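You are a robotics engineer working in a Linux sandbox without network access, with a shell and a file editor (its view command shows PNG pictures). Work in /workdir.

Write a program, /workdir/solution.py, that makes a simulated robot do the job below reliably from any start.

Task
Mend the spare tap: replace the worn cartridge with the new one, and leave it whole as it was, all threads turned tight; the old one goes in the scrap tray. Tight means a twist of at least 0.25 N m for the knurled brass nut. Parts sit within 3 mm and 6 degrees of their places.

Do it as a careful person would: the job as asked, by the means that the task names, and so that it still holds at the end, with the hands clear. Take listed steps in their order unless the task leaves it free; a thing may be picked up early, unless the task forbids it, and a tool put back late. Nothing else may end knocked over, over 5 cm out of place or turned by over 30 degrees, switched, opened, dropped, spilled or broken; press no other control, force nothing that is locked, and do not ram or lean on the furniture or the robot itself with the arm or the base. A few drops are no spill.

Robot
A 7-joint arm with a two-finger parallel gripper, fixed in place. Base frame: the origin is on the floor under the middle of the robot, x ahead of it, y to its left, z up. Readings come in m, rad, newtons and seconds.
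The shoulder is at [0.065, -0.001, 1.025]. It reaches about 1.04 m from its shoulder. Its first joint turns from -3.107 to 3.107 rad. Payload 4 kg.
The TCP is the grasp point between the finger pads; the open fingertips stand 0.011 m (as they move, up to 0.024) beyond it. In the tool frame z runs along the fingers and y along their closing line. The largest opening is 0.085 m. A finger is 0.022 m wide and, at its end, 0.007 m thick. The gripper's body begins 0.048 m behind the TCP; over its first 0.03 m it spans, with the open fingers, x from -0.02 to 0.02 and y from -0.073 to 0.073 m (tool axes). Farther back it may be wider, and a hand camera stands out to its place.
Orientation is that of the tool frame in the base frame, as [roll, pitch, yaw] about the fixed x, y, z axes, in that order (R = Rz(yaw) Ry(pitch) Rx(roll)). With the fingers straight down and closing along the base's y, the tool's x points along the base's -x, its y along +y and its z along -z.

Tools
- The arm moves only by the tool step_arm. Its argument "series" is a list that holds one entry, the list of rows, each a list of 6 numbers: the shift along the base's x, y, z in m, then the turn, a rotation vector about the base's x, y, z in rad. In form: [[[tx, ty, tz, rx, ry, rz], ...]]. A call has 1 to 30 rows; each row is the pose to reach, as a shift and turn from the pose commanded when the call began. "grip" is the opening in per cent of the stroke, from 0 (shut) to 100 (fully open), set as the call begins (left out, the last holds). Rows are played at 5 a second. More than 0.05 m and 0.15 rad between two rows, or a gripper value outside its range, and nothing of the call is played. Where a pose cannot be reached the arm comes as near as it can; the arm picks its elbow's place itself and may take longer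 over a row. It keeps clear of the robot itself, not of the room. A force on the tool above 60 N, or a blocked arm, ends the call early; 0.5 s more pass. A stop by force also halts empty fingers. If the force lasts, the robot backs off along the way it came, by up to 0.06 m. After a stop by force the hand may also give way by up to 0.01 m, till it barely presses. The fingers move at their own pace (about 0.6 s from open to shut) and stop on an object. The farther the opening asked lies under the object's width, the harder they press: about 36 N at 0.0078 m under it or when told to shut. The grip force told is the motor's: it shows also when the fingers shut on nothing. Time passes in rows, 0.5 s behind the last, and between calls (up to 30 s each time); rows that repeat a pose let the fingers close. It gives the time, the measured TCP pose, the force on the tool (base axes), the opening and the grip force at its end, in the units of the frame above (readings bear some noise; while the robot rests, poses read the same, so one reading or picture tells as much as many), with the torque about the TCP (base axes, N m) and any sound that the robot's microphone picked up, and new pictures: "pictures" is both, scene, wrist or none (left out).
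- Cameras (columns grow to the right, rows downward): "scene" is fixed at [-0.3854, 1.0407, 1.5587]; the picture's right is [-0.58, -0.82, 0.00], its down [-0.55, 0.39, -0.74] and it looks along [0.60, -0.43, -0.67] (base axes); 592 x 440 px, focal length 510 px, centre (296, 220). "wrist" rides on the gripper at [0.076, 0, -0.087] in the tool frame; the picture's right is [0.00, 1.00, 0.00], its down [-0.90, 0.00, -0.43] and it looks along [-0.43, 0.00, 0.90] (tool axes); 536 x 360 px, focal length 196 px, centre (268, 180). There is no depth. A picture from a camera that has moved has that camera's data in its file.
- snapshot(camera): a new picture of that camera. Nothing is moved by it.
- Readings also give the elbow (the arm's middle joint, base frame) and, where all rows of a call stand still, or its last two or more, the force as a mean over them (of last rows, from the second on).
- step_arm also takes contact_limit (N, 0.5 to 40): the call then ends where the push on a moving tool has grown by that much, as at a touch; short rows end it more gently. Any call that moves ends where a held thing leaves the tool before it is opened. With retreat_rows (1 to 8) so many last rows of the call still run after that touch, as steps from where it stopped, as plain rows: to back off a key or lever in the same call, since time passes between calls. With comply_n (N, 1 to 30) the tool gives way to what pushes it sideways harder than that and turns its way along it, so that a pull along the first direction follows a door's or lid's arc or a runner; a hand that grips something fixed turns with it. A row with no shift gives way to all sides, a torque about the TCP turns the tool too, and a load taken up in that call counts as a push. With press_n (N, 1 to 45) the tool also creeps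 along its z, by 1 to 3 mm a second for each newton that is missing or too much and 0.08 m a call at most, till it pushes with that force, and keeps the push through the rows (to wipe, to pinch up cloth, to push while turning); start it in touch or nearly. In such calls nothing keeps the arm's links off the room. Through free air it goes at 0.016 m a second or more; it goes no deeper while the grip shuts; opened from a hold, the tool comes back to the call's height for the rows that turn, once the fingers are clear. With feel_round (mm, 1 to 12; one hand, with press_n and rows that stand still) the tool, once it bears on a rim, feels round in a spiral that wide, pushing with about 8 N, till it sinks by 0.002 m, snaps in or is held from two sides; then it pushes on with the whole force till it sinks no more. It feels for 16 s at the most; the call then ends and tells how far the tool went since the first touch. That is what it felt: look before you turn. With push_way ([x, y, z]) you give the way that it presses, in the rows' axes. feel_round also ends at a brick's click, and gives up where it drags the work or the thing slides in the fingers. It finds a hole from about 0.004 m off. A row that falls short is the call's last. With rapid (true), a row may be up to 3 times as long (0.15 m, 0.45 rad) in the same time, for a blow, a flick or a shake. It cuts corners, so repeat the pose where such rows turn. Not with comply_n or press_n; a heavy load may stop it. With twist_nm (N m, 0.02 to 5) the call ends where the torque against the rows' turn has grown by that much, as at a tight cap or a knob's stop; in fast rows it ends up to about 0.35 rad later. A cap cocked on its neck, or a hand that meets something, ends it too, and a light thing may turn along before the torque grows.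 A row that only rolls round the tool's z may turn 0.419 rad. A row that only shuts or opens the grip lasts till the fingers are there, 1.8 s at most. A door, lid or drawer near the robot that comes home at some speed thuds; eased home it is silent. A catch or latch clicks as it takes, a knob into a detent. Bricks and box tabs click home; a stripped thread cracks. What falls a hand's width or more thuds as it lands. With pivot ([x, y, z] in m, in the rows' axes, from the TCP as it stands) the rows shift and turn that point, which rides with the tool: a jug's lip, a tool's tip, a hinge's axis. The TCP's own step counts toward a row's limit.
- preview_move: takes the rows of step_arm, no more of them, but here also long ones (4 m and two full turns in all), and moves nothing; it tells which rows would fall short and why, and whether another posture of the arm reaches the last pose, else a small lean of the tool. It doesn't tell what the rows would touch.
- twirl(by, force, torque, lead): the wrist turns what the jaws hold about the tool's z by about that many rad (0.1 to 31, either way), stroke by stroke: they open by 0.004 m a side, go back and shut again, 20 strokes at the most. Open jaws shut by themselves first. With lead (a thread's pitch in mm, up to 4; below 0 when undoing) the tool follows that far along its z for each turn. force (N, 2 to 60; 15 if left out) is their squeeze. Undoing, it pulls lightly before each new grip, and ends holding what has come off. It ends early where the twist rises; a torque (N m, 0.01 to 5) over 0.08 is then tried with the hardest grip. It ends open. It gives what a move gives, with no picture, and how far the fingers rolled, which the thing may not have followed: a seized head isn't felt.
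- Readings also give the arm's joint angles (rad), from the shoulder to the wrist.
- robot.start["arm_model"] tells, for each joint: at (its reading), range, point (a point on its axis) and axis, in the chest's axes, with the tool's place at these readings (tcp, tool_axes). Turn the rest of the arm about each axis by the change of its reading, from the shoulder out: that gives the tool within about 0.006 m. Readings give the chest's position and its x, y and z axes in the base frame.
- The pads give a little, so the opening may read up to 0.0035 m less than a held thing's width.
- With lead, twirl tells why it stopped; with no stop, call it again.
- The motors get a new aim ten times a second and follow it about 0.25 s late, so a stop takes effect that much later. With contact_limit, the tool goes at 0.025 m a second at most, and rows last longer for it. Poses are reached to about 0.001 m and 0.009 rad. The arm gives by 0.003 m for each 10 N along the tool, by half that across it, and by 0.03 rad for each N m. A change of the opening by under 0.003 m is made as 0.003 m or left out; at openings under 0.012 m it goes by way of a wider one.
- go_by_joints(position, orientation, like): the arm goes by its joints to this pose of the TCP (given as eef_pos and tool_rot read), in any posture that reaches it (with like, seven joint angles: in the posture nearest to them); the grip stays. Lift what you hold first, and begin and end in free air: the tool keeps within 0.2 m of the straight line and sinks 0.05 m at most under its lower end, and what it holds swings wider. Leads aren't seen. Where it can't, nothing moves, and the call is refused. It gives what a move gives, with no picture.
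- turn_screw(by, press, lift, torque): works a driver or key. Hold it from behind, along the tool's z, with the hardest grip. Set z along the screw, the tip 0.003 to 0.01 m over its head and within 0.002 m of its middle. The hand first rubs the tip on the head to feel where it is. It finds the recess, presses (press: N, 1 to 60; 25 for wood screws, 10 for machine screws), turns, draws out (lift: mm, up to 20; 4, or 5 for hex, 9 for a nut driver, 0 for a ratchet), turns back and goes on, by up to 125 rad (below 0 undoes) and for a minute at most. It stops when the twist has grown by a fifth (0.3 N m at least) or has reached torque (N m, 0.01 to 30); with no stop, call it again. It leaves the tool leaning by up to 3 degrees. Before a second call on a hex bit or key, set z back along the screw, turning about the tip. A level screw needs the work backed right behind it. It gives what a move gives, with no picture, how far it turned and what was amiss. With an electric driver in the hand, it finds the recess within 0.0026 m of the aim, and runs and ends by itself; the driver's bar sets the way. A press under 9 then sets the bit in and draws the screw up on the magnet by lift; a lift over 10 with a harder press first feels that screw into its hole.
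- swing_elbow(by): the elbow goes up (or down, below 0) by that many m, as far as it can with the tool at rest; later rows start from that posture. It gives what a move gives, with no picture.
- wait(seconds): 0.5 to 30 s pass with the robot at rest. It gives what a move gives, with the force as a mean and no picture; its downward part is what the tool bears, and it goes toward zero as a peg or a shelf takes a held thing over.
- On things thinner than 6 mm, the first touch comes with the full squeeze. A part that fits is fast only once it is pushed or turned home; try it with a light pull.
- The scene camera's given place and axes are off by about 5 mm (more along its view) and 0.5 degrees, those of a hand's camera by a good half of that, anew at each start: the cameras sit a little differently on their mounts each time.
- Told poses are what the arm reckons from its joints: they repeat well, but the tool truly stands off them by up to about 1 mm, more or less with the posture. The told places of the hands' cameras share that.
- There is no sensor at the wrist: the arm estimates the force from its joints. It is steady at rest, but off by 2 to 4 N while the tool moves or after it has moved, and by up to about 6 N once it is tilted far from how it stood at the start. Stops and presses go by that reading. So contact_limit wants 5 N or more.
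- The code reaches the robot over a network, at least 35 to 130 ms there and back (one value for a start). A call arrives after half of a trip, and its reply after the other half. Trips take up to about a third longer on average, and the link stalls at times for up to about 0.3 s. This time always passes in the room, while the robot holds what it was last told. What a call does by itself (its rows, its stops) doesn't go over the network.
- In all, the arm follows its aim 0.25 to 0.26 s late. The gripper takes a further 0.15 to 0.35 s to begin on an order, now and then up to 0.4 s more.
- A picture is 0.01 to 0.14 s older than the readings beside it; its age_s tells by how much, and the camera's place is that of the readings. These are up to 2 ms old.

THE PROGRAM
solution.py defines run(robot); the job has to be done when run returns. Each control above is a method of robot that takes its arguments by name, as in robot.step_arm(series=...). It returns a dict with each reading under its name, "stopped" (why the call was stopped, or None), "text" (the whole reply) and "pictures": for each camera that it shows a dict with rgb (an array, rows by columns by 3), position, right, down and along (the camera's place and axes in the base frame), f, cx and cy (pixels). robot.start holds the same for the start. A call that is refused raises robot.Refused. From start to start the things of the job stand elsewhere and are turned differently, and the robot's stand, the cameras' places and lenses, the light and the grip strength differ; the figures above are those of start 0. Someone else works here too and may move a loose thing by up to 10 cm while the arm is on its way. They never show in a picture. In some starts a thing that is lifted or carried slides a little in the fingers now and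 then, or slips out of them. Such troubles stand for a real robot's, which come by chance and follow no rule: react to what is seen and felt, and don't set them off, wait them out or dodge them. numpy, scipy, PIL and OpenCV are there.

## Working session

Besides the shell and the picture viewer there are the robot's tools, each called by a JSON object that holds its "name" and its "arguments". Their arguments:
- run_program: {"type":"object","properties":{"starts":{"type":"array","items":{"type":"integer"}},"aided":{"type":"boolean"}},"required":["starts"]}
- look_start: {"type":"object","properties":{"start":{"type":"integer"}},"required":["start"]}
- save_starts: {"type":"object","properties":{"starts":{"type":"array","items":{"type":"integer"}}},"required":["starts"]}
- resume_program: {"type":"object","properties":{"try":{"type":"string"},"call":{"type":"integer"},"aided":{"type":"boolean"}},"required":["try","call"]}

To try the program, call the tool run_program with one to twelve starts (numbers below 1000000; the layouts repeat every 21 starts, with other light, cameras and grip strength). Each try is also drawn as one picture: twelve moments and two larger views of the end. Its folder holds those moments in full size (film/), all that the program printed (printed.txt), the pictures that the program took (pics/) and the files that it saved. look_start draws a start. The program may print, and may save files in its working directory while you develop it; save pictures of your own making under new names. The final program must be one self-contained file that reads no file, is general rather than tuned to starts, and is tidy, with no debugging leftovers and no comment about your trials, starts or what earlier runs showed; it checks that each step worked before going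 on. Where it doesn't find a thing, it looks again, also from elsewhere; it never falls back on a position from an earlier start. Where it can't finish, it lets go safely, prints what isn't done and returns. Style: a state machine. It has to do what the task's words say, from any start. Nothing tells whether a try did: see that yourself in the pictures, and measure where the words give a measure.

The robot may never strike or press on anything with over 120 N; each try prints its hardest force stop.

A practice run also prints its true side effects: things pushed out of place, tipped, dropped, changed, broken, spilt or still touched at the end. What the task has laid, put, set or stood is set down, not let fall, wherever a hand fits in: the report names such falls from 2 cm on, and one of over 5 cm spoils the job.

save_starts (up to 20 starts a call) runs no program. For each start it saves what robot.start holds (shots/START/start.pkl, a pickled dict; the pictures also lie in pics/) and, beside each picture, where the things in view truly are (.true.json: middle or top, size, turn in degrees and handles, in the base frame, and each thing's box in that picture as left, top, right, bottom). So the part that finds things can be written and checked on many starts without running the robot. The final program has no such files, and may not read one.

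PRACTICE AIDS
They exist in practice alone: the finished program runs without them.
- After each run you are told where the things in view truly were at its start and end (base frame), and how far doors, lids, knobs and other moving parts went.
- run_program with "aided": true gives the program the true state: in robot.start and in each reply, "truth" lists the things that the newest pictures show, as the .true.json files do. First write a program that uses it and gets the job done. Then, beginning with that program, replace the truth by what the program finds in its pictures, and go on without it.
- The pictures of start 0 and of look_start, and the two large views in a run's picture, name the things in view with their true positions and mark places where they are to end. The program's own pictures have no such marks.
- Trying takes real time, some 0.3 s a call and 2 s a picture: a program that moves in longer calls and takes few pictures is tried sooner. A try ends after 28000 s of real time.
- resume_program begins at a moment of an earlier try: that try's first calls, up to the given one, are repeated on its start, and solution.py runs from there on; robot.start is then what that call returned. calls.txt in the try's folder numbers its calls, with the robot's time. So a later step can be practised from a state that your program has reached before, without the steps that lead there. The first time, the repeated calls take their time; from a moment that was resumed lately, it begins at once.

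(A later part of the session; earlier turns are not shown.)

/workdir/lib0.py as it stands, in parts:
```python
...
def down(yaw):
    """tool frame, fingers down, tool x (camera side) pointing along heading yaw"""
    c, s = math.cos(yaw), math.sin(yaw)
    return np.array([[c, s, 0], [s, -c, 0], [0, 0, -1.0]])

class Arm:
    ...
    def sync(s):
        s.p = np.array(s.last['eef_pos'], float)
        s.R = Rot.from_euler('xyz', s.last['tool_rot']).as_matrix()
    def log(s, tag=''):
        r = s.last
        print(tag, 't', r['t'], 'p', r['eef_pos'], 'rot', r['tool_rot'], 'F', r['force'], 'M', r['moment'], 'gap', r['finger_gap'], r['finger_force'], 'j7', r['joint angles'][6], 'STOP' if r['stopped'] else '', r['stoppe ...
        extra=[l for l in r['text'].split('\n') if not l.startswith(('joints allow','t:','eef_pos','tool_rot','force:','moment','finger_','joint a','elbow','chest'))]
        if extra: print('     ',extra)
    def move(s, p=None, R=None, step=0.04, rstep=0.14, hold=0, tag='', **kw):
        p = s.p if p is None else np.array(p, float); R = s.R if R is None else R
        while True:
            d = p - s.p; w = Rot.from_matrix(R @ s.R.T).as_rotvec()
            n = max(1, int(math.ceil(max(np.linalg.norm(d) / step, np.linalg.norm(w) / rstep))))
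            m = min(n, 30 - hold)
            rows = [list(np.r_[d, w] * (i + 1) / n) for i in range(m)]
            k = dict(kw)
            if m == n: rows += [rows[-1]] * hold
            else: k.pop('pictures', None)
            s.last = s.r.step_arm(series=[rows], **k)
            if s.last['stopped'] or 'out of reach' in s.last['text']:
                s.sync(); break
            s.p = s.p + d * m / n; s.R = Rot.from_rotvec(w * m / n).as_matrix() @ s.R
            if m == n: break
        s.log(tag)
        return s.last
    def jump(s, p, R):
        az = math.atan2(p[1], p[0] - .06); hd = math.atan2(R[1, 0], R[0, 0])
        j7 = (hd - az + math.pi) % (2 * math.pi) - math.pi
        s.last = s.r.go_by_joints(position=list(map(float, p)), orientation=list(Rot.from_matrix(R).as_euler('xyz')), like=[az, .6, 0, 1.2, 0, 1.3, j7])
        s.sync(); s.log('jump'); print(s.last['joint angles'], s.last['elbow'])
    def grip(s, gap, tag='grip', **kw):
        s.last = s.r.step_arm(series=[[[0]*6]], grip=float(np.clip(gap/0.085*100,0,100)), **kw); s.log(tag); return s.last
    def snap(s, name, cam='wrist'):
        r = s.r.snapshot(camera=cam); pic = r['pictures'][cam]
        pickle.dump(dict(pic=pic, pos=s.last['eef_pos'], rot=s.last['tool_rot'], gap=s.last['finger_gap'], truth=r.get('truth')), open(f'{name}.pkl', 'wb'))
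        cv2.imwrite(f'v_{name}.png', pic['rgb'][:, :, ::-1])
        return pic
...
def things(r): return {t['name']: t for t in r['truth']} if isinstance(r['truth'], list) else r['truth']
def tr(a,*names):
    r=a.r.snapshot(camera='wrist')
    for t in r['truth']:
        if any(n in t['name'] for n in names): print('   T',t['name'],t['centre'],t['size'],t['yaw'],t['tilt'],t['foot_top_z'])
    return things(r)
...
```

```bash
cd /workdir; cat > pl.sh <<'E'
#!/bin/bash
grep -v "\['mean force: \[[^]]*\]'\]\|\[\"stopped in row" $1/printed.txt | sed 's/rot \[[^]]*\]//; s/M \[[^]]*\]//; s/STOP stopped in row [0-9]*: the force on the tool changed.*/TOUCH/' | cut -c1-170
E
chmod +x pl.sh; R=runs/009_start5; ./pl.sh $R | sed -n 4,32p; cat $R/calls.txt | sed -n '165,188p' | tr '\n' ';'; python3 - <<'E'
import cv2,pickle,numpy as np
d=pickle.load(open('/workdir/runs/009_start5/under.pkl','rb')); p=d['pic']; v=np.array(d['pos'])-p['position']
u=int(p['cx']+p['f']*(v@p['right'])/(v@p['along'])); w=int(p['cy']+p['f']*(v@p['down'])/(v@p['along'])); print(u,w)
im=cv2.copyMakeBorder(p['rgb'][:,:,::-1],80,80,80,80,0)[w:w+160,u:u+160]
cv2.imwrite('/workdir/tmp/a.png',cv2.resize(im,None,fx=4,fy=4,interpolation=cv2.INTER_CUBIC))
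E
```

```text
 t 356.8 p [-0.0031, 0.7241, 0.8351]  F [0.5, -2.2, 3.8]  gap 0.0552 0.1 j7 0.672  
 t 357.9 p [-0.0043, 0.725, 0.7981]  F [2.7, -2.6, 1.3]  gap 0.0552 0.1 j7 0.641  
grip t 359.6 p [-0.0043, 0.7252, 0.7984]  F [2.6, -3.5, 1.1]  gap 0.0347 32.6 j7 0.641  
 t 360.6 p [-0.0041, 0.7259, 0.8194]  F [0.4, -2.5, 1.5]  gap 0.0347 33.0 j7 0.668  
 t 363.3 p [0.0499, 0.6018, 0.8494]  F [1.7, -2.6, 0.2]  gap 0.0347 32.4 j7 0.529  
 t 365.6 p [0.0504, 0.6007, 0.9989]  F [0.1, -4.3, -1.4]  gap 0.0347 32.2 j7 0.586  
   T new cartridge [0.051, 0.601, 0.982] [0.035, 0.035, 0.072] -22.0 0 [0.945, 1.018]
it found no way there; nothing moved
jump t 368.1 p [0.05, 0.6003, 1.05]  F [2.2, -1.7, 0.0]  gap 0.0347 32.8 j7 0.806  
[1.646, 0.752, 0.175, 0.735, -0.12, 1.663, 0.806] [0.044, 0.2878, 1.331]
 t 370.3 p [0.2876, 0.4009, 0.9993]  F [1.9, -0.9, -0.4]  gap 0.0347 33.1 j7 1.375  
 t 371.6 p [0.2882, 0.4012, 0.9349]  F [-0.7, -2.3, 1.2]  gap 0.0347 33.1 j7 1.384  
   T new cartridge [0.289, 0.401, 0.917] [0.035, 0.035, 0.072] -22.0 0 [0.881, 0.954]
 t 375.0 p [0.2878, 0.4013, 0.8975]  F [0.9, -3.0, 2.5]  gap 0.0347 32.5 j7 1.405 TOUCH
   T new cartridge [0.288, 0.401, 0.88] [0.035, 0.035, 0.072] -22.0 0 [0.844, 0.916]
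grip t 376.2 p [0.2878, 0.4013, 0.8975]  F [1.2, -2.8, 1.9]  gap 0.0465 0.0 j7 1.405  
 t 377.4 p [0.288, 0.4012, 0.9597]  F [-1.2, -1.8, -0.9]  gap 0.0465 0.2 j7 1.377  
   T new cartridge [0.288, 0.401, 0.88] [0.035, 0.035, 0.072] -22.0 0 [0.844, 0.916]
 t 379.6 p [0.4301, 0.3998, 0.9608]  F [0.0, -2.6, 1.0]  gap 0.0465 0.1 j7 1.62  
 t 381.5 p [0.4302, 0.3996, 0.765]  F [1.1, -0.6, 0.7]  gap 0.0465 0.0 j7 1.667  
grip t 383.8 p [0.4305, 0.4003, 0.7672]  F [1.9, -2.8, 4.2]  gap 0.0332 0.2 j7 1.667  
 t 385.4 p [0.4303, 0.3999, 0.9612]  F [0.5, -1.4, 0.5]  gap 0.0332 0.0 j7 1.625  
   T red washer [0.429, 0.399, 0.742] [0.036, 0.036, 0.004] -46.0 0 [0.74, 0.744]
 t 387.6 p [0.2888, 0.4008, 0.9596]  F [1.5, -2.0, 1.5]  gap 0.0332 0.1 j7 1.388  
 t 388.7 p [0.2889, 0.4013, 0.9198]  F [3.0, -2.6, 1.2]  gap 0.0332 0.1 j7 1.395  
 t 391.6 p [0.289, 0.4012, 0.9047]  F [2.3, -2.5, 3.2]  gap 0.0332 0.2 j7 1.396 TOUCH
grip t 392.8 p [0.289, 0.4012, 0.9046]  F [2.1, -1.6, 1.8]  gap 0.0459 0.0 j7 1.396  
 t 394.0 p [0.2876, 0.4009, 0.9603]  F [0.8, -1.9, 1.3]  gap 0.0639 0.1 j7 1.372  
   T new cartridge [0.288, 0.401, 0.88] [0.035, 0.035, 0.072] -22.0 0 [0.844, 0.916]
165 381.5 s step_arm;166 383.8 s step_arm;167 385.4 s step_arm;168 385.4 s snapshot;169 387.6 s step_arm;170 388.7 s step_arm;171 391.6 s step_arm;172 392.8 s step_arm;173 394.0 s step_arm;174 394.1 s snapshot;175 394.1 s snapshot;176 395.7 s step_arm;177 397.9 s step_arm;178 399.7 s step_arm;179 401.3 s step_arm;180 401.3 s snapshot;181 402.9 s step_arm;182 404.1 s step_arm;183 408.2 s step_arm;184 408.2 s snapshot;185 475.2 s twirl;186 475.3 s snapshot;Traceback (most recent call last):
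  File "<stdin>", line 2, in <module>
FileNotFoundError: [Errno 2] No such file or directory: '/workdir/runs/009_start5/under.pkl'
```

View /workdir/tmp/a.png

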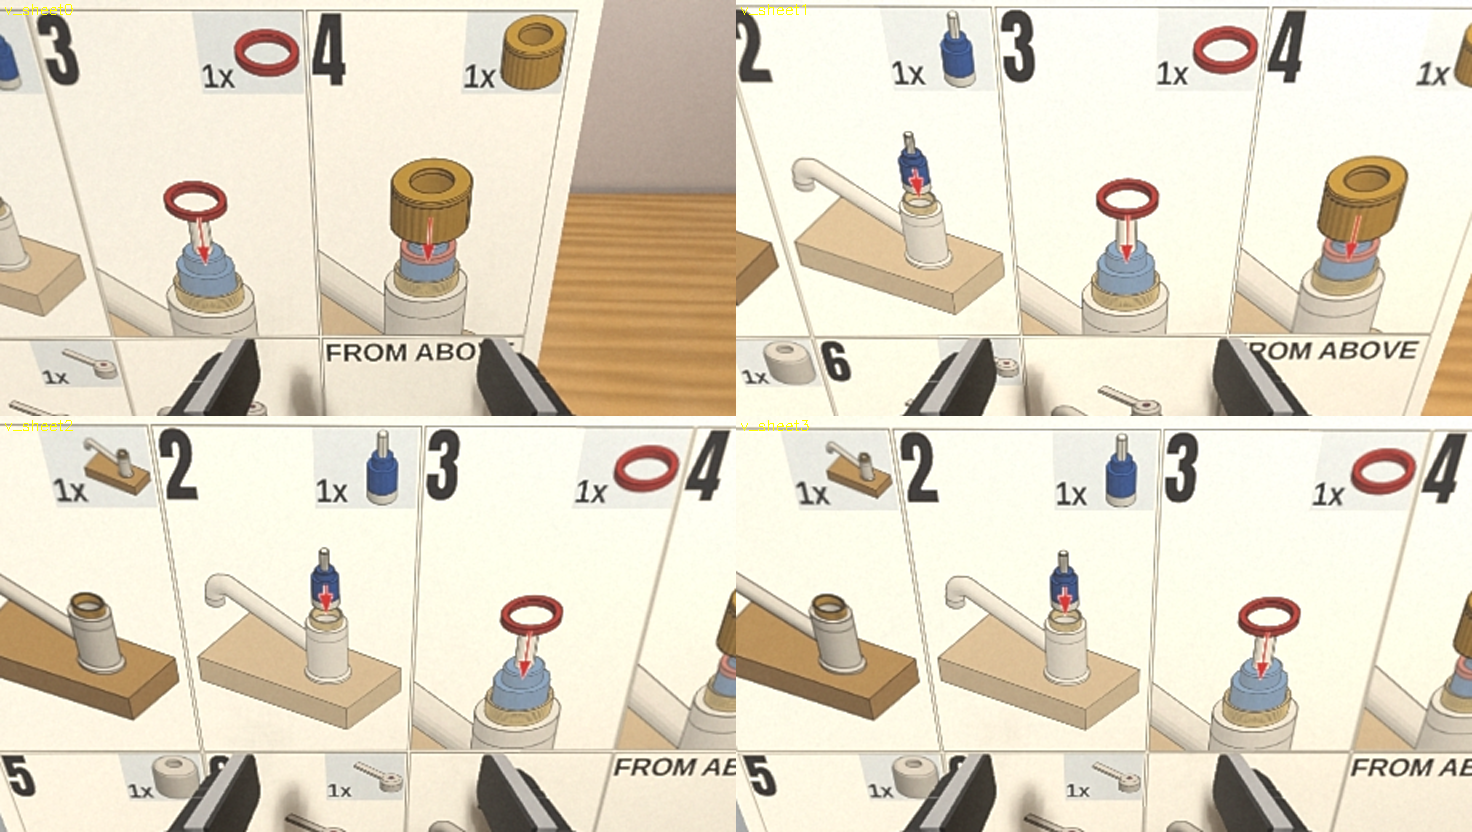

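```bash
cd /workdir; python3 - <<'E'
s=open('lib0.py').read()
s=s.replace("""                s.sync(); break
""","""                p0, R0 = s.p, s.R; s.sync()
                if 'lies on the row' in s.last['text'] and np.linalg.norm(d) > 0: s.p = p0 + d * ((s.p - p0) @ d) / (d @ d); s.R = R0
                break
""")
s=s.replace("    def jump(s,","""    def settle(s):
        p, R = s.p, s.R; s.sync(); s.move(p, R, hold=1, tag='settle')
    def jump(s,""")
open('lib0.py','w').write(s)
E
cat > solution.py <<'E'
exec(open('/workdir/lib0.py').read())
def run(robot):
    a=Arm(robot)
    c=np.array([0.288,0.4013,0]); R=down(math.radians(134))
    P=np.array([0.4295,0.3995,0]); a.move(P+Z*0.772,R,grip=50,hold=1); a.settle(); a.move(P+Z*0.755,contact_limit=5,step=0.002); a.grip(0.033); a.move(P+Z*0.96); tr(a,'washer'); a.move(c+Z*0.96); a.move(c+Z*0.92,hold=1); a.settle(); tr(a,'washer')
    a.move(c+Z*0.90,contact_limit=6,step=0.002); a.grip(0.046); a.move(c+Z*0.96,hold=1,grip=75); tr(a,'washer','new'); a.snap('k2')
    P=np.array([0.3295,0.570,0]); a.move(P+Z*0.96); a.move(P+Z*0.7665,hold=1); a.grip(0); a.move(P+Z*0.96); tr(a,'nut'); a.move(c+Z*0.96); a.move(c+Z*0.92,hold=1); a.settle()
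    a.move(c+Z*0.885,contact_limit=6,step=0.002); tr(a,'nut','washer')
    for i in range(4):
        a.last=robot.twirl(by=31,force=30,lead=1.5,torque=0.4); a.log('twirl'); tr(a,'nut','washer','spare','new')
        if a.last['stopped']: break
    a.sync(); a.move(a.p+Z*0.07); a.move(c+Z*0.97,down(math.radians(60))); a.move(R=R,grip=100)
    P=np.array([0.401,0.501,0]); a.move(P+Z*0.97); a.move(P+Z*0.7775,hold=1); a.settle(); a.grip(0); a.move(P+Z*0.97); tr(a,'dome'); a.move(c+Z*0.97); a.move(c+Z*0.94,hold=1); a.settle()
    a.move(c+Z*0.885,contact_limit=6,step=0.003); tr(a,'dome')
    a.move(c+Z*0.885,contact_limit=12,step=0.001); tr(a,'dome')
    a.move(c+Z*0.88,contact_limit=20,step=0.001); tr(a,'dome')
    a.grip(0.075); a.move(c+Z*0.99); tr(a,'dome')
    P=np.array([0.1195,0.5615,0]); a.move(P+Z*0.99); a.move(P+Z*0.7652,hold=1); a.settle(); a.grip(0); a.move(P+Z*0.99); tr(a,'lever'); a.move(c+Z*0.99); a.move(c+Z*0.95,hold=1); a.settle()
    a.move(c+Z*0.915,contact_limit=6,step=0.002); tr(a,'lever')
    a.move(c+Z*0.915,contact_limit=12,step=0.001); tr(a,'lever')
    a.move(c+Z*0.91,contact_limit=20,step=0.001); tr(a,'lever')
    a.grip(0.06); a.move(c+Z*0.99); tr(a,'lever','dome','spare')
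E
```

```text
(no output)
```

{"name": "resume_program", "arguments": {"try": "runs/009_start5", "call": 164, "aided": true}}

```text
start 5: the program ran to its end; ended at 589 s after 68 calls; force stops 0; side effects: none; picture: runs/010_start5/film.png
truly, at the start (base frame, m): spare tap middle [0.251, 0.44, 0.806], turned -46.0 degrees; new cartridge middle [-0.004, 0.725, 0.781], turned -22.0 degrees; chrome dome middle [0.288, 0.401, 0.879], turned -46.0 degrees; tap lever middle [0.266, 0.425, 0.918], turned -46.0 degrees; scrap top [0.443, 0.244, 0.744], turned -62.0 degrees; scrap tray middle [0.443, 0.244, 0.755], turned -62.0 degrees
truly, at the end (base frame, m): spare tap middle [0.251, 0.44, 0.806], turned -46.0 degrees; chrome dome middle [0.288, 0.402, 0.881], turned -46.0 degrees; tap lever middle [0.266, 0.425, 0.919], turned -46.0 degrees; worn cartridge middle [0.442, 0.243, 0.78], turned -46.0 degrees; scrap top [0.443, 0.244, 0.744], turned -62.0 degrees; scrap tray middle [0.443, 0.244, 0.755], turned -62.0 degrees
 p [0.2886, 0.4011, 0.99] rot [3.138, -0.002, 2.337] F [0.8, -1.2, 0.7] M [0.07, 0.13, -0.17] gap 0.044 32.1 j7 1.124  
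 t 576.0 p [0.2886, 0.401, 0.9502] rot [3.138, 0.0, 2.338] F [0.9, -1.9, 2.1] M [0.25, 0.26, -0.1] gap 0.044 33.0 j7 1.101  
settle t 577.0 p [0.2879, 0.4012, 0.9503] rot [-3.138, -0.005, 2.337] F [0.1, -2.3, 2.2] M [0.32, 0.11, -0.09] gap 0.044 32.3 j7 1.107  
 t 580.5 p [0.288, 0.4014, 0.9283] rot [-3.138, -0.004, 2.337] F [1.9, -3.1, 1.1] M [0.25, 0.4, -0.26] gap 0.044 32.6 j7 1.11 STOP stopped in row 15: the force on the tool changed by as much as was asked; the commanded pose now lies on the row's line, as far along as the tool got
      ["stopped in row 15: the force on the tool changed by as much as was asked; the commanded pose now lies on the row's line, as far along as the tool got"]
   T tap lever [0.265, 0.425, 0.919] [0.108, 0.044, 0.033] -46.0 0 [0.902, 0.936]
 t 583.0 p [0.2881, 0.4015, 0.9283] rot [-3.138, -0.004, 2.337] F [1.3, -4.2, 1.1] M [0.39, 0.35, -0.28] gap 0.044 32.1 j7 1.108 STOP stopped in row 9: the force on the tool changed by as much as was asked; the commanded pose now lies on the row's line, as far along as the tool got
      ["stopped in row 9: the force on the tool changed by as much as was asked; the commanded pose now lies on the row's line, as far along as the tool got"]
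   T tap lever [0.266, 0.425, 0.919] [0.108, 0.044, 0.033] -46.0 0 [0.902, 0.936]
 t 586.3 p [0.2882, 0.4019, 0.9262] rot [3.142, -0.005, 2.339] F [3.2, -3.3, 0.6] M [0.15, 0.61, -0.23] gap 0.044 32.7 j7 1.108 STOP stopped in row 14: the force on the tool changed by as much as was asked; the commanded pose now lies on the row's line, as far along as the tool got
      ["stopped in row 14: the force on the tool changed by as much as was asked; the commanded pose now lies on the row's line, as far along as the tool got"]
   T tap lever [0.266, 0.425, 0.919] [0.108, 0.044, 0.033] -46.0 0 [0.902, 0.935]
grip t 587.6 p [0.2882, 0.402, 0.9263] rot [-3.137, 0.002, 2.339] F [1.4, -1.9, 0.4] M [0.11, 0.29, -0.26] gap 0.0605 0.0 j7 1.103  
      ['mean force: [2.89, -2.52, 0.18]']
 t 588.6 p [0.2879, 0.402, 0.9904] rot [-3.138, 0.0, 2.339] F [1.8, -2.4, 0.2] M [0.29, 0.4, -0.09] gap 0.0605 0.1 j7 1.129  
   T spare tap [0.251, 0.44, 0.806] [0.256, 0.13, 0.132] -46.0 0 [0.74, 0.872]
   T chrome dome [0.288, 0.402, 0.881] [0.056, 0.056, 0.043] -46.0 0 [0.859, 0.902]
   T tap lever [0.266, 0.425, 0.919] [0.108, 0.044, 0.033] -46.0 0 [0.902, 0.935]
```

```bash
cd /workdir; R=runs/010_start5; ./pl.sh $R | sed -n '3,200p' | grep -n "" | sed -n '1,62p' | grep -v "^[0-9]*: t .*j7 [-0-9.]*  $" | cut -c1-150; grep -n "heard" $R/printed.txt; grep -n twirl $R/calls.txt; tail -1 $R/calls.txt
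```

```text
1: t 385.3 p [0.4301, 0.3989, 0.7618]  F [-1.5, -1.0, 3.2]  gap 0.0428 0.7 j7 1.665 TOUCH
2:grip t 386.3 p [0.4302, 0.3993, 0.7629]  F [0.6, -0.5, 3.9]  gap 0.0357 18.2 j7 1.665  
4:   T red washer [0.429, 0.399, 0.939] [0.036, 0.036, 0.004] -46.0 0 [0.937, 0.942]
7:settle t 391.2 p [0.2875, 0.4011, 0.9193]  F [2.7, -3.7, 1.6]  gap 0.0357 18.0 j7 1.372  
8:   T red washer [0.287, 0.401, 0.899] [0.036, 0.036, 0.004] -46.0 0 [0.896, 0.901]
9: t 394.0 p [0.288, 0.4017, 0.9046]  F [1.3, -2.2, 3.9]  gap 0.0357 18.0 j7 1.375 TOUCH
10:grip t 395.2 p [0.288, 0.4017, 0.9046]  F [1.4, -1.9, 3.0]  gap 0.0465 0.1 j7 1.375  
12:   T new cartridge [0.288, 0.402, 0.88] [0.035, 0.035, 0.072] -22.0 0 [0.844, 0.916]
13:   T red washer [0.288, 0.402, 0.884] [0.036, 0.036, 0.004] -46.0 0 [0.882, 0.886]
16:grip t 401.7 p [0.3293, 0.5702, 0.7663]  F [1.3, -3.7, -0.7]  gap 0.0487 32.5 j7 1.295  
18:   T knurled brass nut [0.329, 0.57, 0.949] [0.049, 0.049, 0.03] -43.0 0 [0.934, 0.964]
21:settle t 406.9 p [0.2878, 0.4011, 0.9199]  F [1.6, -2.9, 0.3]  gap 0.0487 32.6 j7 1.363  
22: t 410.9 p [0.288, 0.4008, 0.8931]  F [2.3, -0.9, 2.1]  gap 0.0487 32.6 j7 1.367 TOUCH
23:   T red washer [0.288, 0.402, 0.884] [0.036, 0.036, 0.004] -46.0 0 [0.882, 0.886]
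24:   T knurled brass nut [0.288, 0.401, 0.882] [0.049, 0.049, 0.03] -43.0 0 [0.867, 0.896]
25:twirl t 479.2 p [0.287, 0.402, 0.8881]  F [1.9, -2.9, 1.2]  gap 0.0728 0.1 j7 -3.063  
26:      ['mean force: [2.01, -2.72, 1.14]', 'fingers rolled: 17.453', 'strokes: 6']
27:   T spare tap [0.251, 0.44, 0.806] [0.256, 0.13, 0.132] -46.0 0 [0.74, 0.872]
28:   T new cartridge [0.288, 0.402, 0.88] [0.035, 0.035, 0.072] -22.0 0 [0.844, 0.916]
29:   T red washer [0.288, 0.402, 0.884] [0.036, 0.036, 0.004] -46.0 0 [0.882, 0.886]
30:   T knurled brass nut [0.288, 0.401, 0.877] [0.049, 0.049, 0.03] 38.0 0 [0.862, 0.892]
31:twirl t 534.3 p [0.2873, 0.402, 0.8863]  F [1.0, -0.2, 1.3]  gap 0.0728 0.0 j7 -1.073 STOP the twist at the wrist rose to the torque asked for
32:      ['mean force: [0.86, -0.39, 1.33]', 'fingers rolled: 7.854', 'strokes: 5', 'stopped: the twist at the wrist rose to the torque asked for']
33:   T spare tap [0.251, 0.44, 0.806] [0.256, 0.13, 0.132] -46.0 0 [0.74, 0.872]
34:   T new cartridge [0.288, 0.402, 0.88] [0.035, 0.035, 0.072] -22.0 0 [0.844, 0.916]
35:   T red washer [0.288, 0.402, 0.884] [0.036, 0.036, 0.004] -46.0 0 [0.882, 0.886]
36:   T knurled brass nut [0.288, 0.401, 0.875] [0.049, 0.049, 0.03] -56.0 0 [0.861, 0.89]
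42:settle t 544.4 p [0.4012, 0.5012, 0.7778]  F [0.6, -1.8, 0.4]  gap 0.0853 0.1 j7 1.187  
43:grip t 546.3 p [0.4005, 0.5006, 0.7779]  F [0.7, -1.2, 0.8]  gap 0.0561 32.6 j7 1.178  
45:   T chrome dome [0.4, 0.501, 0.954] [0.056, 0.056, 0.043] -46.0 0 [0.932, 0.975]
48:settle t 551.3 p [0.2883, 0.401, 0.9405]  F [0.5, -3.7, -0.5]  gap 0.0561 33.1 j7 1.121  
49: t 555.2 p [0.2884, 0.4015, 0.8973]  F [1.3, -1.3, 2.2]  gap 0.0561 32.2 j7 1.096 TOUCH
50:   T chrome dome [0.288, 0.402, 0.881] [0.056, 0.056, 0.043] -46.0 0 [0.859, 0.902]
51: t 557.6 p [0.2884, 0.4016, 0.8973]  F [1.2, -1.6, 1.5]  gap 0.0561 32.8 j7 1.094 TOUCH
52:   T chrome dome [0.288, 0.402, 0.881] [0.056, 0.056, 0.043] -46.0 0 [0.859, 0.902]
53: t 561.9 p [0.2879, 0.4017, 0.8903]  F [0.4, -2.0, -0.2]  gap 0.0561 32.0 j7 1.089 TOUCH
54:   T chrome dome [0.288, 0.402, 0.881] [0.056, 0.056, 0.043] -46.0 0 [0.86, 0.903]
55:grip t 563.1 p [0.2882, 0.4017, 0.8912]  F [0.9, -3.2, 0.3]  gap 0.0747 0.0 j7 1.089  
57:   T chrome dome [0.288, 0.401, 0.881] [0.056, 0.056, 0.043] -46.0 0 [0.859, 0.902]
60:settle t 569.1 p [0.1198, 0.5615, 0.766]  F [-0.8, -2.2, 1.8]  gap 0.0747 0.1 j7 0.639  
61:grip t 571.0 p [0.1199, 0.5623, 0.7659]  F [0.7, -2.0, 2.9]  gap 0.044 32.5 j7 0.639  
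50:50 78.8 s twirl
52:52 103.6 s twirl
54:54 128.2 s twirl
56:56 153.4 s twirl
58:58 178.2 s twirl
60:60 203.6 s twirl
62:62 228.2 s twirl
64:64 254.0 s twirl
69:69 265.0 s twirl
190:190 479.2 s twirl
192:192 534.3 s twirl
232 588.6 s snapshot
```

```bash
cd /workdir; R=runs/010_start5; sed -n '203,214p' $R/calls.txt | tr '\n' ';'; cat > solution.py <<'E'
exec(open('/workdir/lib0.py').read())
def run(robot):
    a=Arm(robot)
    c=np.array([0.288,0.4013,0]); R=down(math.radians(134))
    a.grip(0.075); a.move(c+Z*0.94,R); a.grip(0.022); a.settle(); a.move(c+Z*0.915,contact_limit=5,step=0.002); tr(a,'dome')
    for n in (8,14,20,26,32,40):
        a.move(hold=8,press_n=n,tag=f'press{n}'); tr(a,'dome')
    a.sync(); a.move(c+Z*0.94); a.settle(); tr(a,'dome'); a.grip(0.075); a.move(c+Z*0.99)
    P=np.array([0.1195,0.5615,0]); a.move(P+Z*0.99); a.move(P+Z*0.7652,hold=1); a.settle(); a.grip(0); a.move(P+Z*0.99); tr(a,'lever'); a.move(c+Z*0.99); a.move(c+Z*0.95,hold=1); a.settle()
    a.move(c+Z*0.915,contact_limit=6,step=0.002); tr(a,'lever')
    a.grip(0.06); a.move(c+Z*0.97); a.grip(0.014); a.move(c+Z*0.94,contact_limit=5,step=0.002)
    for n in (8,14,20,26,32,40):
        a.move(hold=8,press_n=n,tag=f'press{n}'); tr(a,'lever')
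    a.sync(); a.move(c+Z*0.99); tr(a,'lever','dome','spare')
E
```

```text
203 549.3 s step_arm;204 550.3 s step_arm;205 551.3 s step_arm;206 555.2 s step_arm;207 555.3 s snapshot;208 557.6 s step_arm;209 557.7 s snapshot;210 561.9 s step_arm;211 561.9 s snapshot;212 563.1 s step_arm;213 564.3 s step_arm;214 564.4 s snapshot;
```

{"name": "resume_program", "arguments": {"try": "runs/010_start5", "call": 207, "aided": true}}

```text
start 5: the program ran to its end; ended at 621 s after 52 calls; force stops 0; side effects: none; picture: runs/011_start5/film.png
truly, at the start (base frame, m): spare tap middle [0.251, 0.44, 0.806], turned -46.0 degrees; new cartridge middle [-0.004, 0.725, 0.781], turned -22.0 degrees; chrome dome middle [0.288, 0.401, 0.879], turned -46.0 degrees; tap lever middle [0.266, 0.425, 0.918], turned -46.0 degrees; scrap top [0.443, 0.244, 0.744], turned -62.0 degrees; scrap tray middle [0.443, 0.244, 0.755], turned -62.0 degrees
truly, at the end (base frame, m): spare tap middle [0.251, 0.44, 0.806], turned -46.0 degrees; chrome dome middle [0.288, 0.401, 0.879], turned -46.0 degrees; tap lever middle [0.266, 0.424, 0.918], turned -46.0 degrees; worn cartridge middle [0.442, 0.243, 0.78], turned -46.0 degrees; scrap top [0.443, 0.244, 0.744], turned -62.0 degrees; scrap tray middle [0.443, 0.244, 0.755], turned -62.0 degrees
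0.9, -2.7, -0.7] M [0.36, 0.3, -0.12] gap 0.0139 0.1 j7 1.115  
      ['mean force: [0.94, -2.69, -0.7]']
 t 605.0 p [0.2882, 0.4015, 0.9516] rot [-3.141, 0.003, 2.342] F [1.2, -1.6, 0.4] M [0.1, 0.3, -0.15] gap 0.0139 0.4 j7 1.108 STOP stopped in row 13: the force on the tool changed by as much as was asked; the commanded pose now lies on the row's line, as far along as the tool got
      ["stopped in row 13: the force on the tool changed by as much as was asked; the commanded pose now lies on the row's line, as far along as the tool got"]
press8 t 607.4 p [0.2882, 0.4018, 0.9515] rot [3.14, 0.003, 2.342] F [0.5, -3.6, 7.1] M [0.15, 0.32, -0.14] gap 0.0139 0.3 j7 1.107  
      ['mean force: [0.41, -3.59, 7.35]']
   T tap lever [0.266, 0.425, 0.918] [0.108, 0.044, 0.033] -46.0 0 [0.902, 0.935]
press14 t 609.8 p [0.2882, 0.4019, 0.9513] rot [3.138, 0.003, 2.342] F [-0.2, -5.0, 14.2] M [0.07, 0.36, -0.14] gap 0.0139 0.6 j7 1.107  
      ['mean force: [-0.19, -5.02, 13.61]']
   T tap lever [0.266, 0.425, 0.918] [0.108, 0.044, 0.033] -46.0 0 [0.902, 0.935]
press20 t 612.3 p [0.2884, 0.4015, 0.9502] rot [3.138, 0.002, 2.344] F [-0.3, -6.7, 20.7] M [0.03, 0.5, -0.1] gap 0.0143 2.4 j7 1.108  
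      ['mean force: [-0.3, -6.46, 19.31]', 'heard: snap']
   T tap lever [0.266, 0.424, 0.918] [0.108, 0.044, 0.033] -46.0 0 [0.901, 0.934]
press26 t 614.8 p [0.2884, 0.4016, 0.9502] rot [3.138, 0.002, 2.344] F [-0.8, -7.9, 26.2] M [-0.02, 0.56, -0.09] gap 0.0143 2.5 j7 1.107  
      ['mean force: [-0.82, -7.86, 25.63]']
   T tap lever [0.266, 0.424, 0.918] [0.108, 0.044, 0.033] -46.0 0 [0.901, 0.934]
press32 t 617.2 p [0.2885, 0.4017, 0.9502] rot [3.136, 0.002, 2.344] F [-1.3, -9.2, 31.6] M [-0.1, 0.61, -0.1] gap 0.0149 3.3 j7 1.107  
      ['mean force: [-1.32, -9.16, 31.25]']
   T tap lever [0.266, 0.424, 0.918] [0.108, 0.044, 0.033] -46.0 0 [0.901, 0.934]
press40 t 619.6 p [0.2902, 0.404, 0.95] rot [3.128, 0.0, 2.341] F [-0.6, -8.6, 38.5] M [0.2, 0.21, -0.04] gap 0.0149 1.8 j7 1.103  
      ['mean force: [-2.7, -11.31, 39.62]']
   T tap lever [0.266, 0.424, 0.918] [0.108, 0.044, 0.033] -46.0 0 [0.901, 0.934]
 t 620.7 p [0.2858, 0.399, 0.9698] rot [3.14, 0.0, 2.335] F [1.7, -2.3, -1.7] M [0.28, 0.36, -0.1] gap 0.0139 0.1 j7 1.11  
   T spare tap [0.251, 0.44, 0.806] [0.256, 0.13, 0.132] -46.0 0 [0.74, 0.872]
   T chrome dome [0.288, 0.401, 0.879] [0.056, 0.056, 0.043] -46.0 0 [0.858, 0.901]
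   T tap lever [0.266, 0.424, 0.918] [0.108, 0.044, 0.033] -46.0 0 [0.901, 0.934]
```

```bash
cd /workdir; R=runs/011_start5; ./pl.sh $R | sed -n '7,32p' | cut -c1-110
```

```text
press8 t 565.1 p [0.2884, 0.4014, 0.9256]  F [1.8, -3.5, 7.4]  gap 0.022 0.5 j7 1.103  
   T chrome dome [0.288, 0.402, 0.881] [0.056, 0.056, 0.043] -46.0 0 [0.859, 0.902]
press14 t 567.5 p [0.2885, 0.4016, 0.9254]  F [1.1, -5.2, 14.5]  gap 0.0223 1.4 j7 1.101  
   T chrome dome [0.288, 0.402, 0.881] [0.056, 0.056, 0.043] -46.0 0 [0.859, 0.902]
press20 t 570.0 p [0.2882, 0.4017, 0.9253]  F [0.6, -6.4, 20.0]  gap 0.0229 1.9 j7 1.101  
   T chrome dome [0.288, 0.402, 0.88] [0.056, 0.056, 0.043] -46.0 0 [0.859, 0.902]
press26 t 572.9 p [0.2882, 0.4021, 0.9246]  F [-1.0, -7.8, 25.8]  gap 0.0201 4.1 j7 1.098  
      ['mean force: [-0.43, -7.25, 24.89]', 'heard: snap']
   T chrome dome [0.288, 0.401, 0.879] [0.056, 0.056, 0.043] -46.0 0 [0.858, 0.901]
press32 t 575.4 p [0.2883, 0.4021, 0.9246]  F [-2.0, -8.2, 32.2]  gap 0.0201 3.6 j7 1.1  
   T chrome dome [0.288, 0.401, 0.879] [0.056, 0.056, 0.043] -46.0 0 [0.858, 0.901]
press40 t 577.9 p [0.2884, 0.4022, 0.9246]  F [-2.6, -9.8, 39.5]  gap 0.0205 4.6 j7 1.1  
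   T chrome dome [0.288, 0.401, 0.879] [0.056, 0.056, 0.043] -46.0 0 [0.858, 0.901]
 t 578.8 p [0.2879, 0.4017, 0.9248]  F [-0.8, -2.3, 11.2]  gap 0.0192 0.5 j7 1.098  
settle t 580.2 p [0.2878, 0.4004, 0.9336]  F [1.2, -3.7, -1.2]  gap 0.022 0.0 j7 1.101  
   T chrome dome [0.288, 0.401, 0.879] [0.056, 0.056, 0.043] -46.0 0 [0.858, 0.901]
grip t 581.9 p [0.2878, 0.4004, 0.9336]  F [1.2, -3.7, -1.4]  gap 0.0756 0.0 j7 1.101  
 t 582.9 p [0.2872, 0.4001, 0.9844]  F [0.2, -2.8, -1.0]  gap 0.0756 0.0 j7 1.124  
 t 584.6 p [0.1189, 0.5605, 0.9831]  F [1.3, -4.8, 1.1]  gap 0.0756 0.1 j7 0.705  
 t 586.6 p [0.1182, 0.5608, 0.7592]  F [0.3, -1.1, 4.3]  gap 0.0756 0.0 j7 0.63  
settle t 587.6 p [0.1186, 0.5611, 0.7639]  F [-2.7, 0.9, -1.6]  gap 0.0756 0.1 j7 0.637  
grip t 589.2 p [0.119, 0.5612, 0.7646]  F [-1.7, -0.7, 0.6]  gap 0.044 33.0 j7 0.639  
 t 591.0 p [0.1202, 0.5611, 0.9907]  F [0.7, -2.8, -0.9]  gap 0.044 32.3 j7 0.721  
   T tap lever [0.098, 0.585, 0.983] [0.108, 0.044, 0.033] -46.0 1 [0.966, 1.0]
 t 592.8 p [0.2894, 0.4004, 0.9903]  F [-0.2, -3.0, 0.6]  gap 0.044 32.4 j7 1.134  
 t 594.0 p [0.2891, 0.4006, 0.95]  F [-0.4, -1.6, 1.0]  gap 0.044 32.4 j7 1.126  
```

```bash
cd /workdir; cat > tmp/ortho.py <<'E'
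import pickle, json, numpy as np, cv2
ims=[]
xs=np.arange(-0.3,0.95,0.004); ys=np.arange(1.1,-0.15,-0.004)
X,Y=np.meshgrid(xs,ys); P=np.stack([X,Y,X*0+.74],-1)
for s in [0,1,2,4,6,8,10,12,14,16,17,18,19,20,11]:
    d=pickle.load(open(f'shots/{s}/start.pkl','rb')); p=d['pictures']['scene']
    v=P-p['position']; w=v@p['along']
    im=cv2.remap(p['rgb'][:,:,::-1],(p['cx']+p['f']*(v@p['right'])/w).astype('f4'),(p['cy']+p['f']*(v@p['down'])/w).astype('f4'),cv2.INTER_LINEAR)
    q=lambda x,y:(int((x+.3)/.004),int((1.1-y)/.004))
    cv2.circle(im,q(.06,0),int(.68/.004),(0,255,0),1)
    t=json.load(open(f'shots/{s}/pics/000_scene.true.json'))['things'][0]
    b=cv2.boxPoints(((t['centre'][0],t['centre'][1]),(.256,.13),t['yaw']))
    cv2.polylines(im,[np.array([q(*x) for x in b])],True,(255,0,255))
    cv2.putText(im,str(s),(5,25),0,0.9,(0,255,255),2); ims.append(im)
cv2.imwrite('tmp/a.png',np.vstack([np.hstack(ims[i:i+5]) for i in range(0,15,5)]))
E
python3 tmp/ortho.py
```

```text
(no output)
```

View /workdir/tmp/a.png

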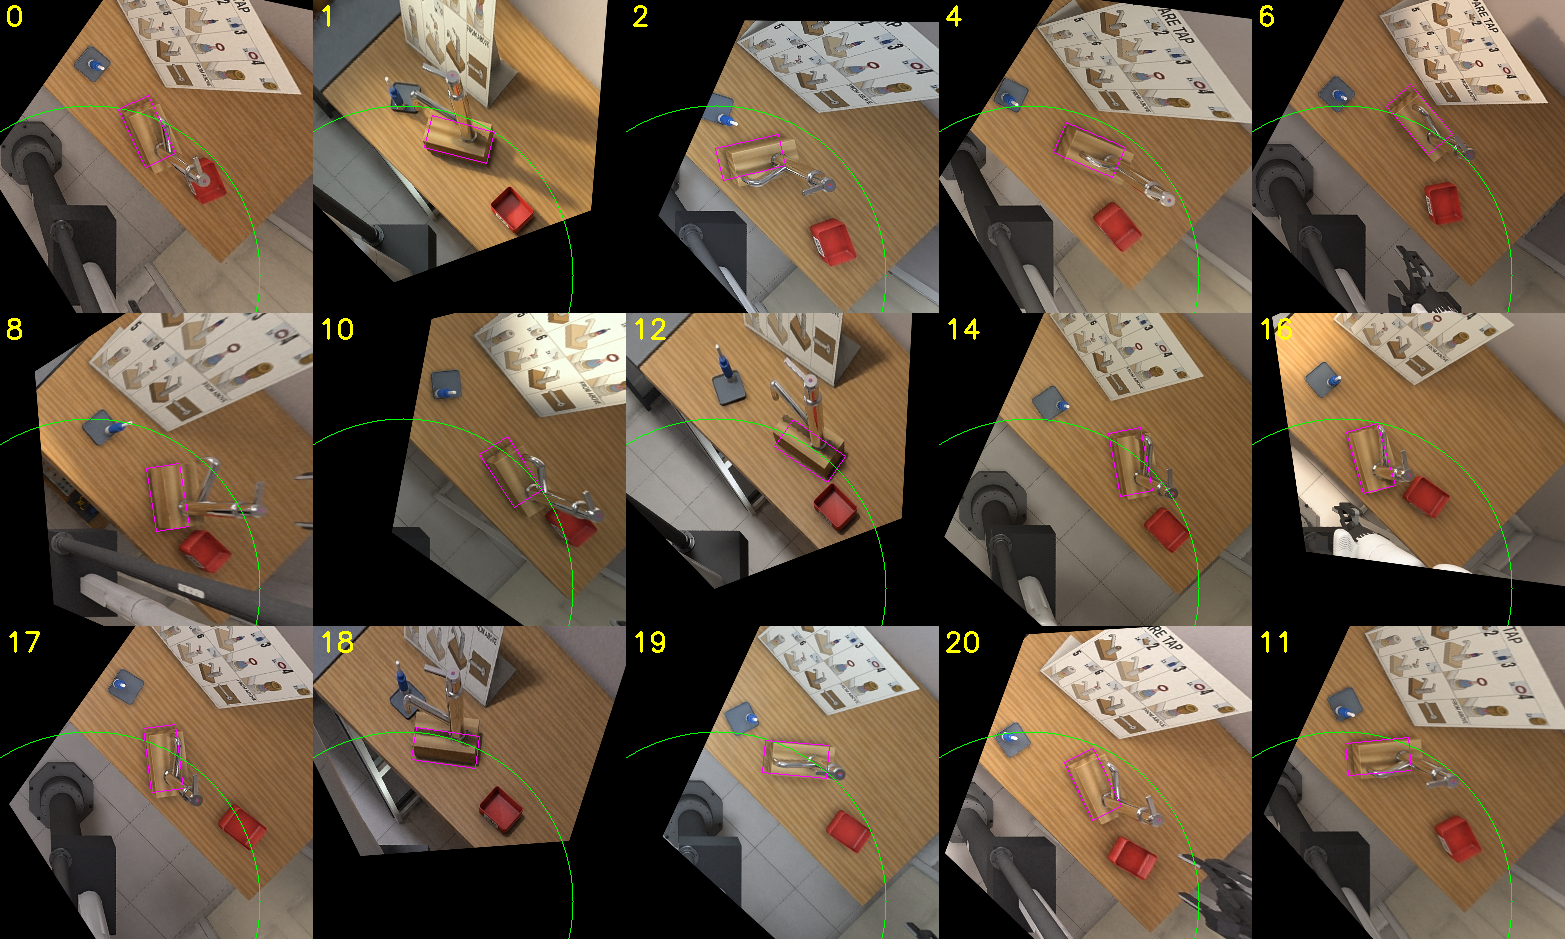

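```bash
cd /workdir; cat > solution.py <<'E'
exec(open('/workdir/lib0.py').read())
def run(robot):
    a=Arm(robot)
    c=np.array([0.288,0.4013,0])
    for tq in (0.15,0.25,0.35,0.45,0.6,0.8,1.1):
        a.last=robot.twirl(by=12,force=30,lead=1.5,torque=tq); print(tq,a.last['stopped'],[l for l in a.last['text'].split('\n') if l.startswith(('fingers','strokes','heard'))],a.last['eef_pos'])
        T=things(robot.snapshot(camera='wrist')); print([(T[k]['centre'],T[k]['yaw']) for k in ('spare tap','knurled brass nut')])
E
```

```text
(no output)
```

{"name": "resume_program", "arguments": {"try": "runs/010_start5", "call": 191, "aided": true}}

```text
start 5: the program ran to its end; ended at 644 s after 14 calls; force stops 0; side effects: none; picture: runs/012_start5/film.png
truly, at the start (base frame, m): spare tap middle [0.251, 0.44, 0.806], turned -46.0 degrees; new cartridge middle [-0.004, 0.725, 0.781], turned -22.0 degrees; chrome dome middle [0.288, 0.401, 0.879], turned -46.0 degrees; tap lever middle [0.266, 0.425, 0.918], turned -46.0 degrees; scrap top [0.443, 0.244, 0.744], turned -62.0 degrees; scrap tray middle [0.443, 0.244, 0.755], turned -62.0 degrees
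truly, at the end (base frame, m): spare tap middle [0.257, 0.432, 0.806], turned -47.0 degrees; new cartridge middle [0.294, 0.394, 0.88], turned -23.0 degrees; knurled brass nut middle [0.294, 0.394, 0.875], turned -63.0 degrees; chrome dome middle [0.401, 0.501, 0.761], turned -46.0 degrees; tap lever middle [0.097, 0.585, 0.756], turned -46.0 degrees; worn cartridge middle [0.442, 0.243, 0.78], turned -46.0 degrees; scrap top [0.443, 0.244, 0.744], turned -62.0 degrees; scrap tray middle [0.443, 0.244, 0.755], turned -62.0 degrees; spares insert middle [0.023, 0.76, 0.744], turned -80.0 degrees
0.15 the twist at the wrist rose to the torque asked for ['fingers rolled: 7.418', 'strokes: 5'] [0.287, 0.4018, 0.8862]
[([0.251, 0.44, 0.806], -46.0), ([0.288, 0.401, 0.875], -49.0)]
0.25 the twist at the wrist rose to the torque asked for ['fingers rolled: 0.017', 'strokes: 2'] [0.2866, 0.4018, 0.886]
[([0.251, 0.44, 0.806], -46.0), ([0.288, 0.401, 0.875], -60.0)]
0.35 the twist at the wrist rose to the torque asked for ['fingers rolled: 0.0', 'strokes: 2'] [0.2865, 0.402, 0.8853]
[([0.251, 0.439, 0.806], -46.0), ([0.288, 0.401, 0.875], -61.0)]
0.45 the twist at the wrist rose to the torque asked for ['fingers rolled: 2.443', 'strokes: 4'] [0.2858, 0.4007, 0.8857]
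[([0.251, 0.439, 0.806], -46.0), ([0.288, 0.401, 0.875], -62.0)]
0.6 the grip shut on nothing ['fingers rolled: 4.66', 'strokes: 6'] [0.2677, 0.4203, 0.8888]
[([0.257, 0.432, 0.806], -47.0), ([0.294, 0.394, 0.875], -63.0)]
0.8 the jaws are shut, and hold nothing ['fingers rolled: 0.0', 'strokes: 0'] [0.2677, 0.4203, 0.8888]
[([0.257, 0.432, 0.806], -47.0), ([0.294, 0.394, 0.875], -63.0)]
1.1 the jaws are shut, and hold nothing ['fingers rolled: 0.0', 'strokes: 0'] [0.2677, 0.4203, 0.8888]
[([0.257, 0.432, 0.806], -47.0), ([0.294, 0.394, 0.875], -63.0)]
```

```bash
cd /workdir; cat > solution.py <<'E'
exec(open('/workdir/lib0.py').read())
def run(robot):
    a=Arm(robot); a.log=lambda t='':0
    c=np.array([0.288,0.4013,0])
    a.last=robot.twirl(by=6.9,force=30,lead=1.5,torque=0.15); print(a.last['stopped'])
    a.sync(); a.move(a.p+Z*0.06); h=math.radians(134); a.move(c+Z*0.95,down(math.radians(60))); a.move(R=down(h)); a.move(c+Z*0.8835,hold=1); a.settle(); a.grip(0)
    for i in list(range(0,12))+[11.5,12,12.5,13,13.5,14,14.5,15,15.5,16,17,18,17,16]:
        r=a.move(R=down(h-0.06*i),hold=2)
        T=things(robot.snapshot(camera='wrist')); print(i,round(math.degrees(r['tool_rot'][2]),1),r['moment'],r['force'],r['finger_force'],[T[k]['yaw'] for k in ('spare tap','knurled brass nut')],T['spare tap']['centre'][:2],'heard' in r['text'])
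E
```

```text
(no output)
```

{"name": "resume_program", "arguments": {"try": "runs/010_start5", "call": 191, "aided": true}}

```text
start 5: the program ran to its end; ended at 567 s after 59 calls; force stops 0; side effects: tp nut is still touched; picture: runs/013_start5/film.png
truly, at the start (base frame, m): spare tap middle [0.251, 0.44, 0.806], turned -46.0 degrees; new cartridge middle [-0.004, 0.725, 0.781], turned -22.0 degrees; chrome dome middle [0.288, 0.401, 0.879], turned -46.0 degrees; tap lever middle [0.266, 0.425, 0.918], turned -46.0 degrees; scrap top [0.443, 0.244, 0.744], turned -62.0 degrees; scrap tray middle [0.443, 0.244, 0.755], turned -62.0 degrees
truly, at the end (base frame, m): spare tap middle [0.251, 0.44, 0.806], turned -46.0 degrees; new cartridge middle [0.288, 0.402, 0.88], turned -22.0 degrees; knurled brass nut middle [0.288, 0.401, 0.875], turned -47.0 degrees; chrome dome middle [0.401, 0.501, 0.761], turned -46.0 degrees; tap lever middle [0.097, 0.585, 0.756], turned -46.0 degrees; worn cartridge middle [0.442, 0.243, 0.78], turned -46.0 degrees; scrap top [0.443, 0.244, 0.744], turned -62.0 degrees; scrap tray middle [0.443, 0.244, 0.755], turned -62.0 degrees
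None
0 133.8 [0.68, 0.21, -0.21] [-1.8, -2.4, -0.6] 32.1 [-46.0, 4.0] [0.251, 0.44] False
1 130.5 [0.52, 0.12, -0.15] [-2.6, -2.1, -0.7] 32.3 [-46.0, 0.0] [0.251, 0.44] False
2 127.3 [0.0, 0.53, -0.02] [-1.5, -1.0, 1.1] 32.2 [-46.0, -3.0] [0.251, 0.44] False
3 123.8 [0.55, -0.12, -0.07] [-2.8, -2.0, 0.2] 32.2 [-46.0, -6.0] [0.251, 0.44] False
4 120.3 [0.68, 0.09, -0.07] [-2.3, -4.1, 1.3] 32.1 [-46.0, -10.0] [0.251, 0.44] False
5 116.9 [0.91, 0.09, -0.18] [-1.8, -4.9, 1.3] 32.2 [-46.0, -13.0] [0.251, 0.44] False
6 113.8 [0.45, 0.47, -0.13] [-1.1, -3.5, 0.7] 33.0 [-46.0, -16.0] [0.251, 0.44] False
7 110.2 [0.69, -0.17, -0.14] [-3.5, -3.2, -0.1] 31.9 [-46.0, -20.0] [0.251, 0.44] False
8 106.6 [0.34, 0.17, -0.13] [-1.4, -0.7, 2.2] 32.7 [-46.0, -23.0] [0.251, 0.44] False
9 103.3 [0.04, 0.9, -0.02] [1.1, -3.9, 4.7] 32.5 [-46.0, -26.0] [0.251, 0.44] False
10 99.7 [0.39, 0.13, -0.06] [-1.0, -3.2, 0.7] 32.2 [-46.0, -30.0] [0.251, 0.44] False
11 96.3 [0.14, 0.14, -0.15] [-1.5, -1.3, 0.0] 32.9 [-46.0, -33.0] [0.251, 0.44] False
11.5 94.7 [-0.04, 0.11, 0.01] [-3.4, -2.9, 2.2] 32.4 [-46.0, -35.0] [0.251, 0.44] False
12 93.0 [0.47, -0.06, 0.06] [-3.4, -5.2, 2.3] 32.3 [-46.0, -36.0] [0.251, 0.44] False
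12.5 91.0 [0.37, 0.55, 0.05] [-2.0, -5.7, 1.7] 32.1 [-46.0, -38.0] [0.251, 0.44] False
13 89.5 [0.41, 0.64, 0.01] [-0.7, -5.5, 2.0] 32.1 [-46.0, -40.0] [0.251, 0.44] False
13.5 87.7 [0.23, 0.61, -0.23] [-1.2, -4.2, 0.9] 32.2 [-46.0, -42.0] [0.251, 0.44] False
14 86.3 [0.66, -0.03, -0.01] [-2.8, -6.6, 1.8] 32.4 [-46.0, -43.0] [0.251, 0.44] False
14.5 84.4 [0.46, -0.09, 0.1] [-5.1, -6.1, 1.8] 32.3 [-46.0, -44.0] [0.251, 0.44] False
15 83.0 [0.49, 0.19, -0.18] [-3.2, -5.5, 1.0] 32.6 [-46.0, -46.0] [0.251, 0.44] False
15.5 80.8 [0.27, 0.41, 0.09] [-1.2, -4.2, 2.2] 32.8 [-46.0, -48.0] [0.251, 0.44] False
16 79.4 [0.32, 0.12, 0.23] [-1.7, -4.7, 2.3] 32.2 [-46.0, -49.0] [0.251, 0.44] False
17 76.0 [0.17, 0.24, 0.16] [-2.9, -3.8, 3.6] 32.5 [-46.0, -51.0] [0.251, 0.44] False
18 72.9 [0.09, -0.12, 0.24] [-3.9, -2.0, 2.3] 32.0 [-46.0, -53.0] [0.251, 0.44] False
17 75.4 [-0.11, -0.01, -0.12] [-2.4, -0.7, 0.0] 31.8 [-46.0, -51.0] [0.251, 0.44] False
16 78.9 [0.33, -0.07, -0.26] [-1.9, -2.3, 0.7] 32.0 [-46.0, -47.0] [0.251, 0.44] False
```

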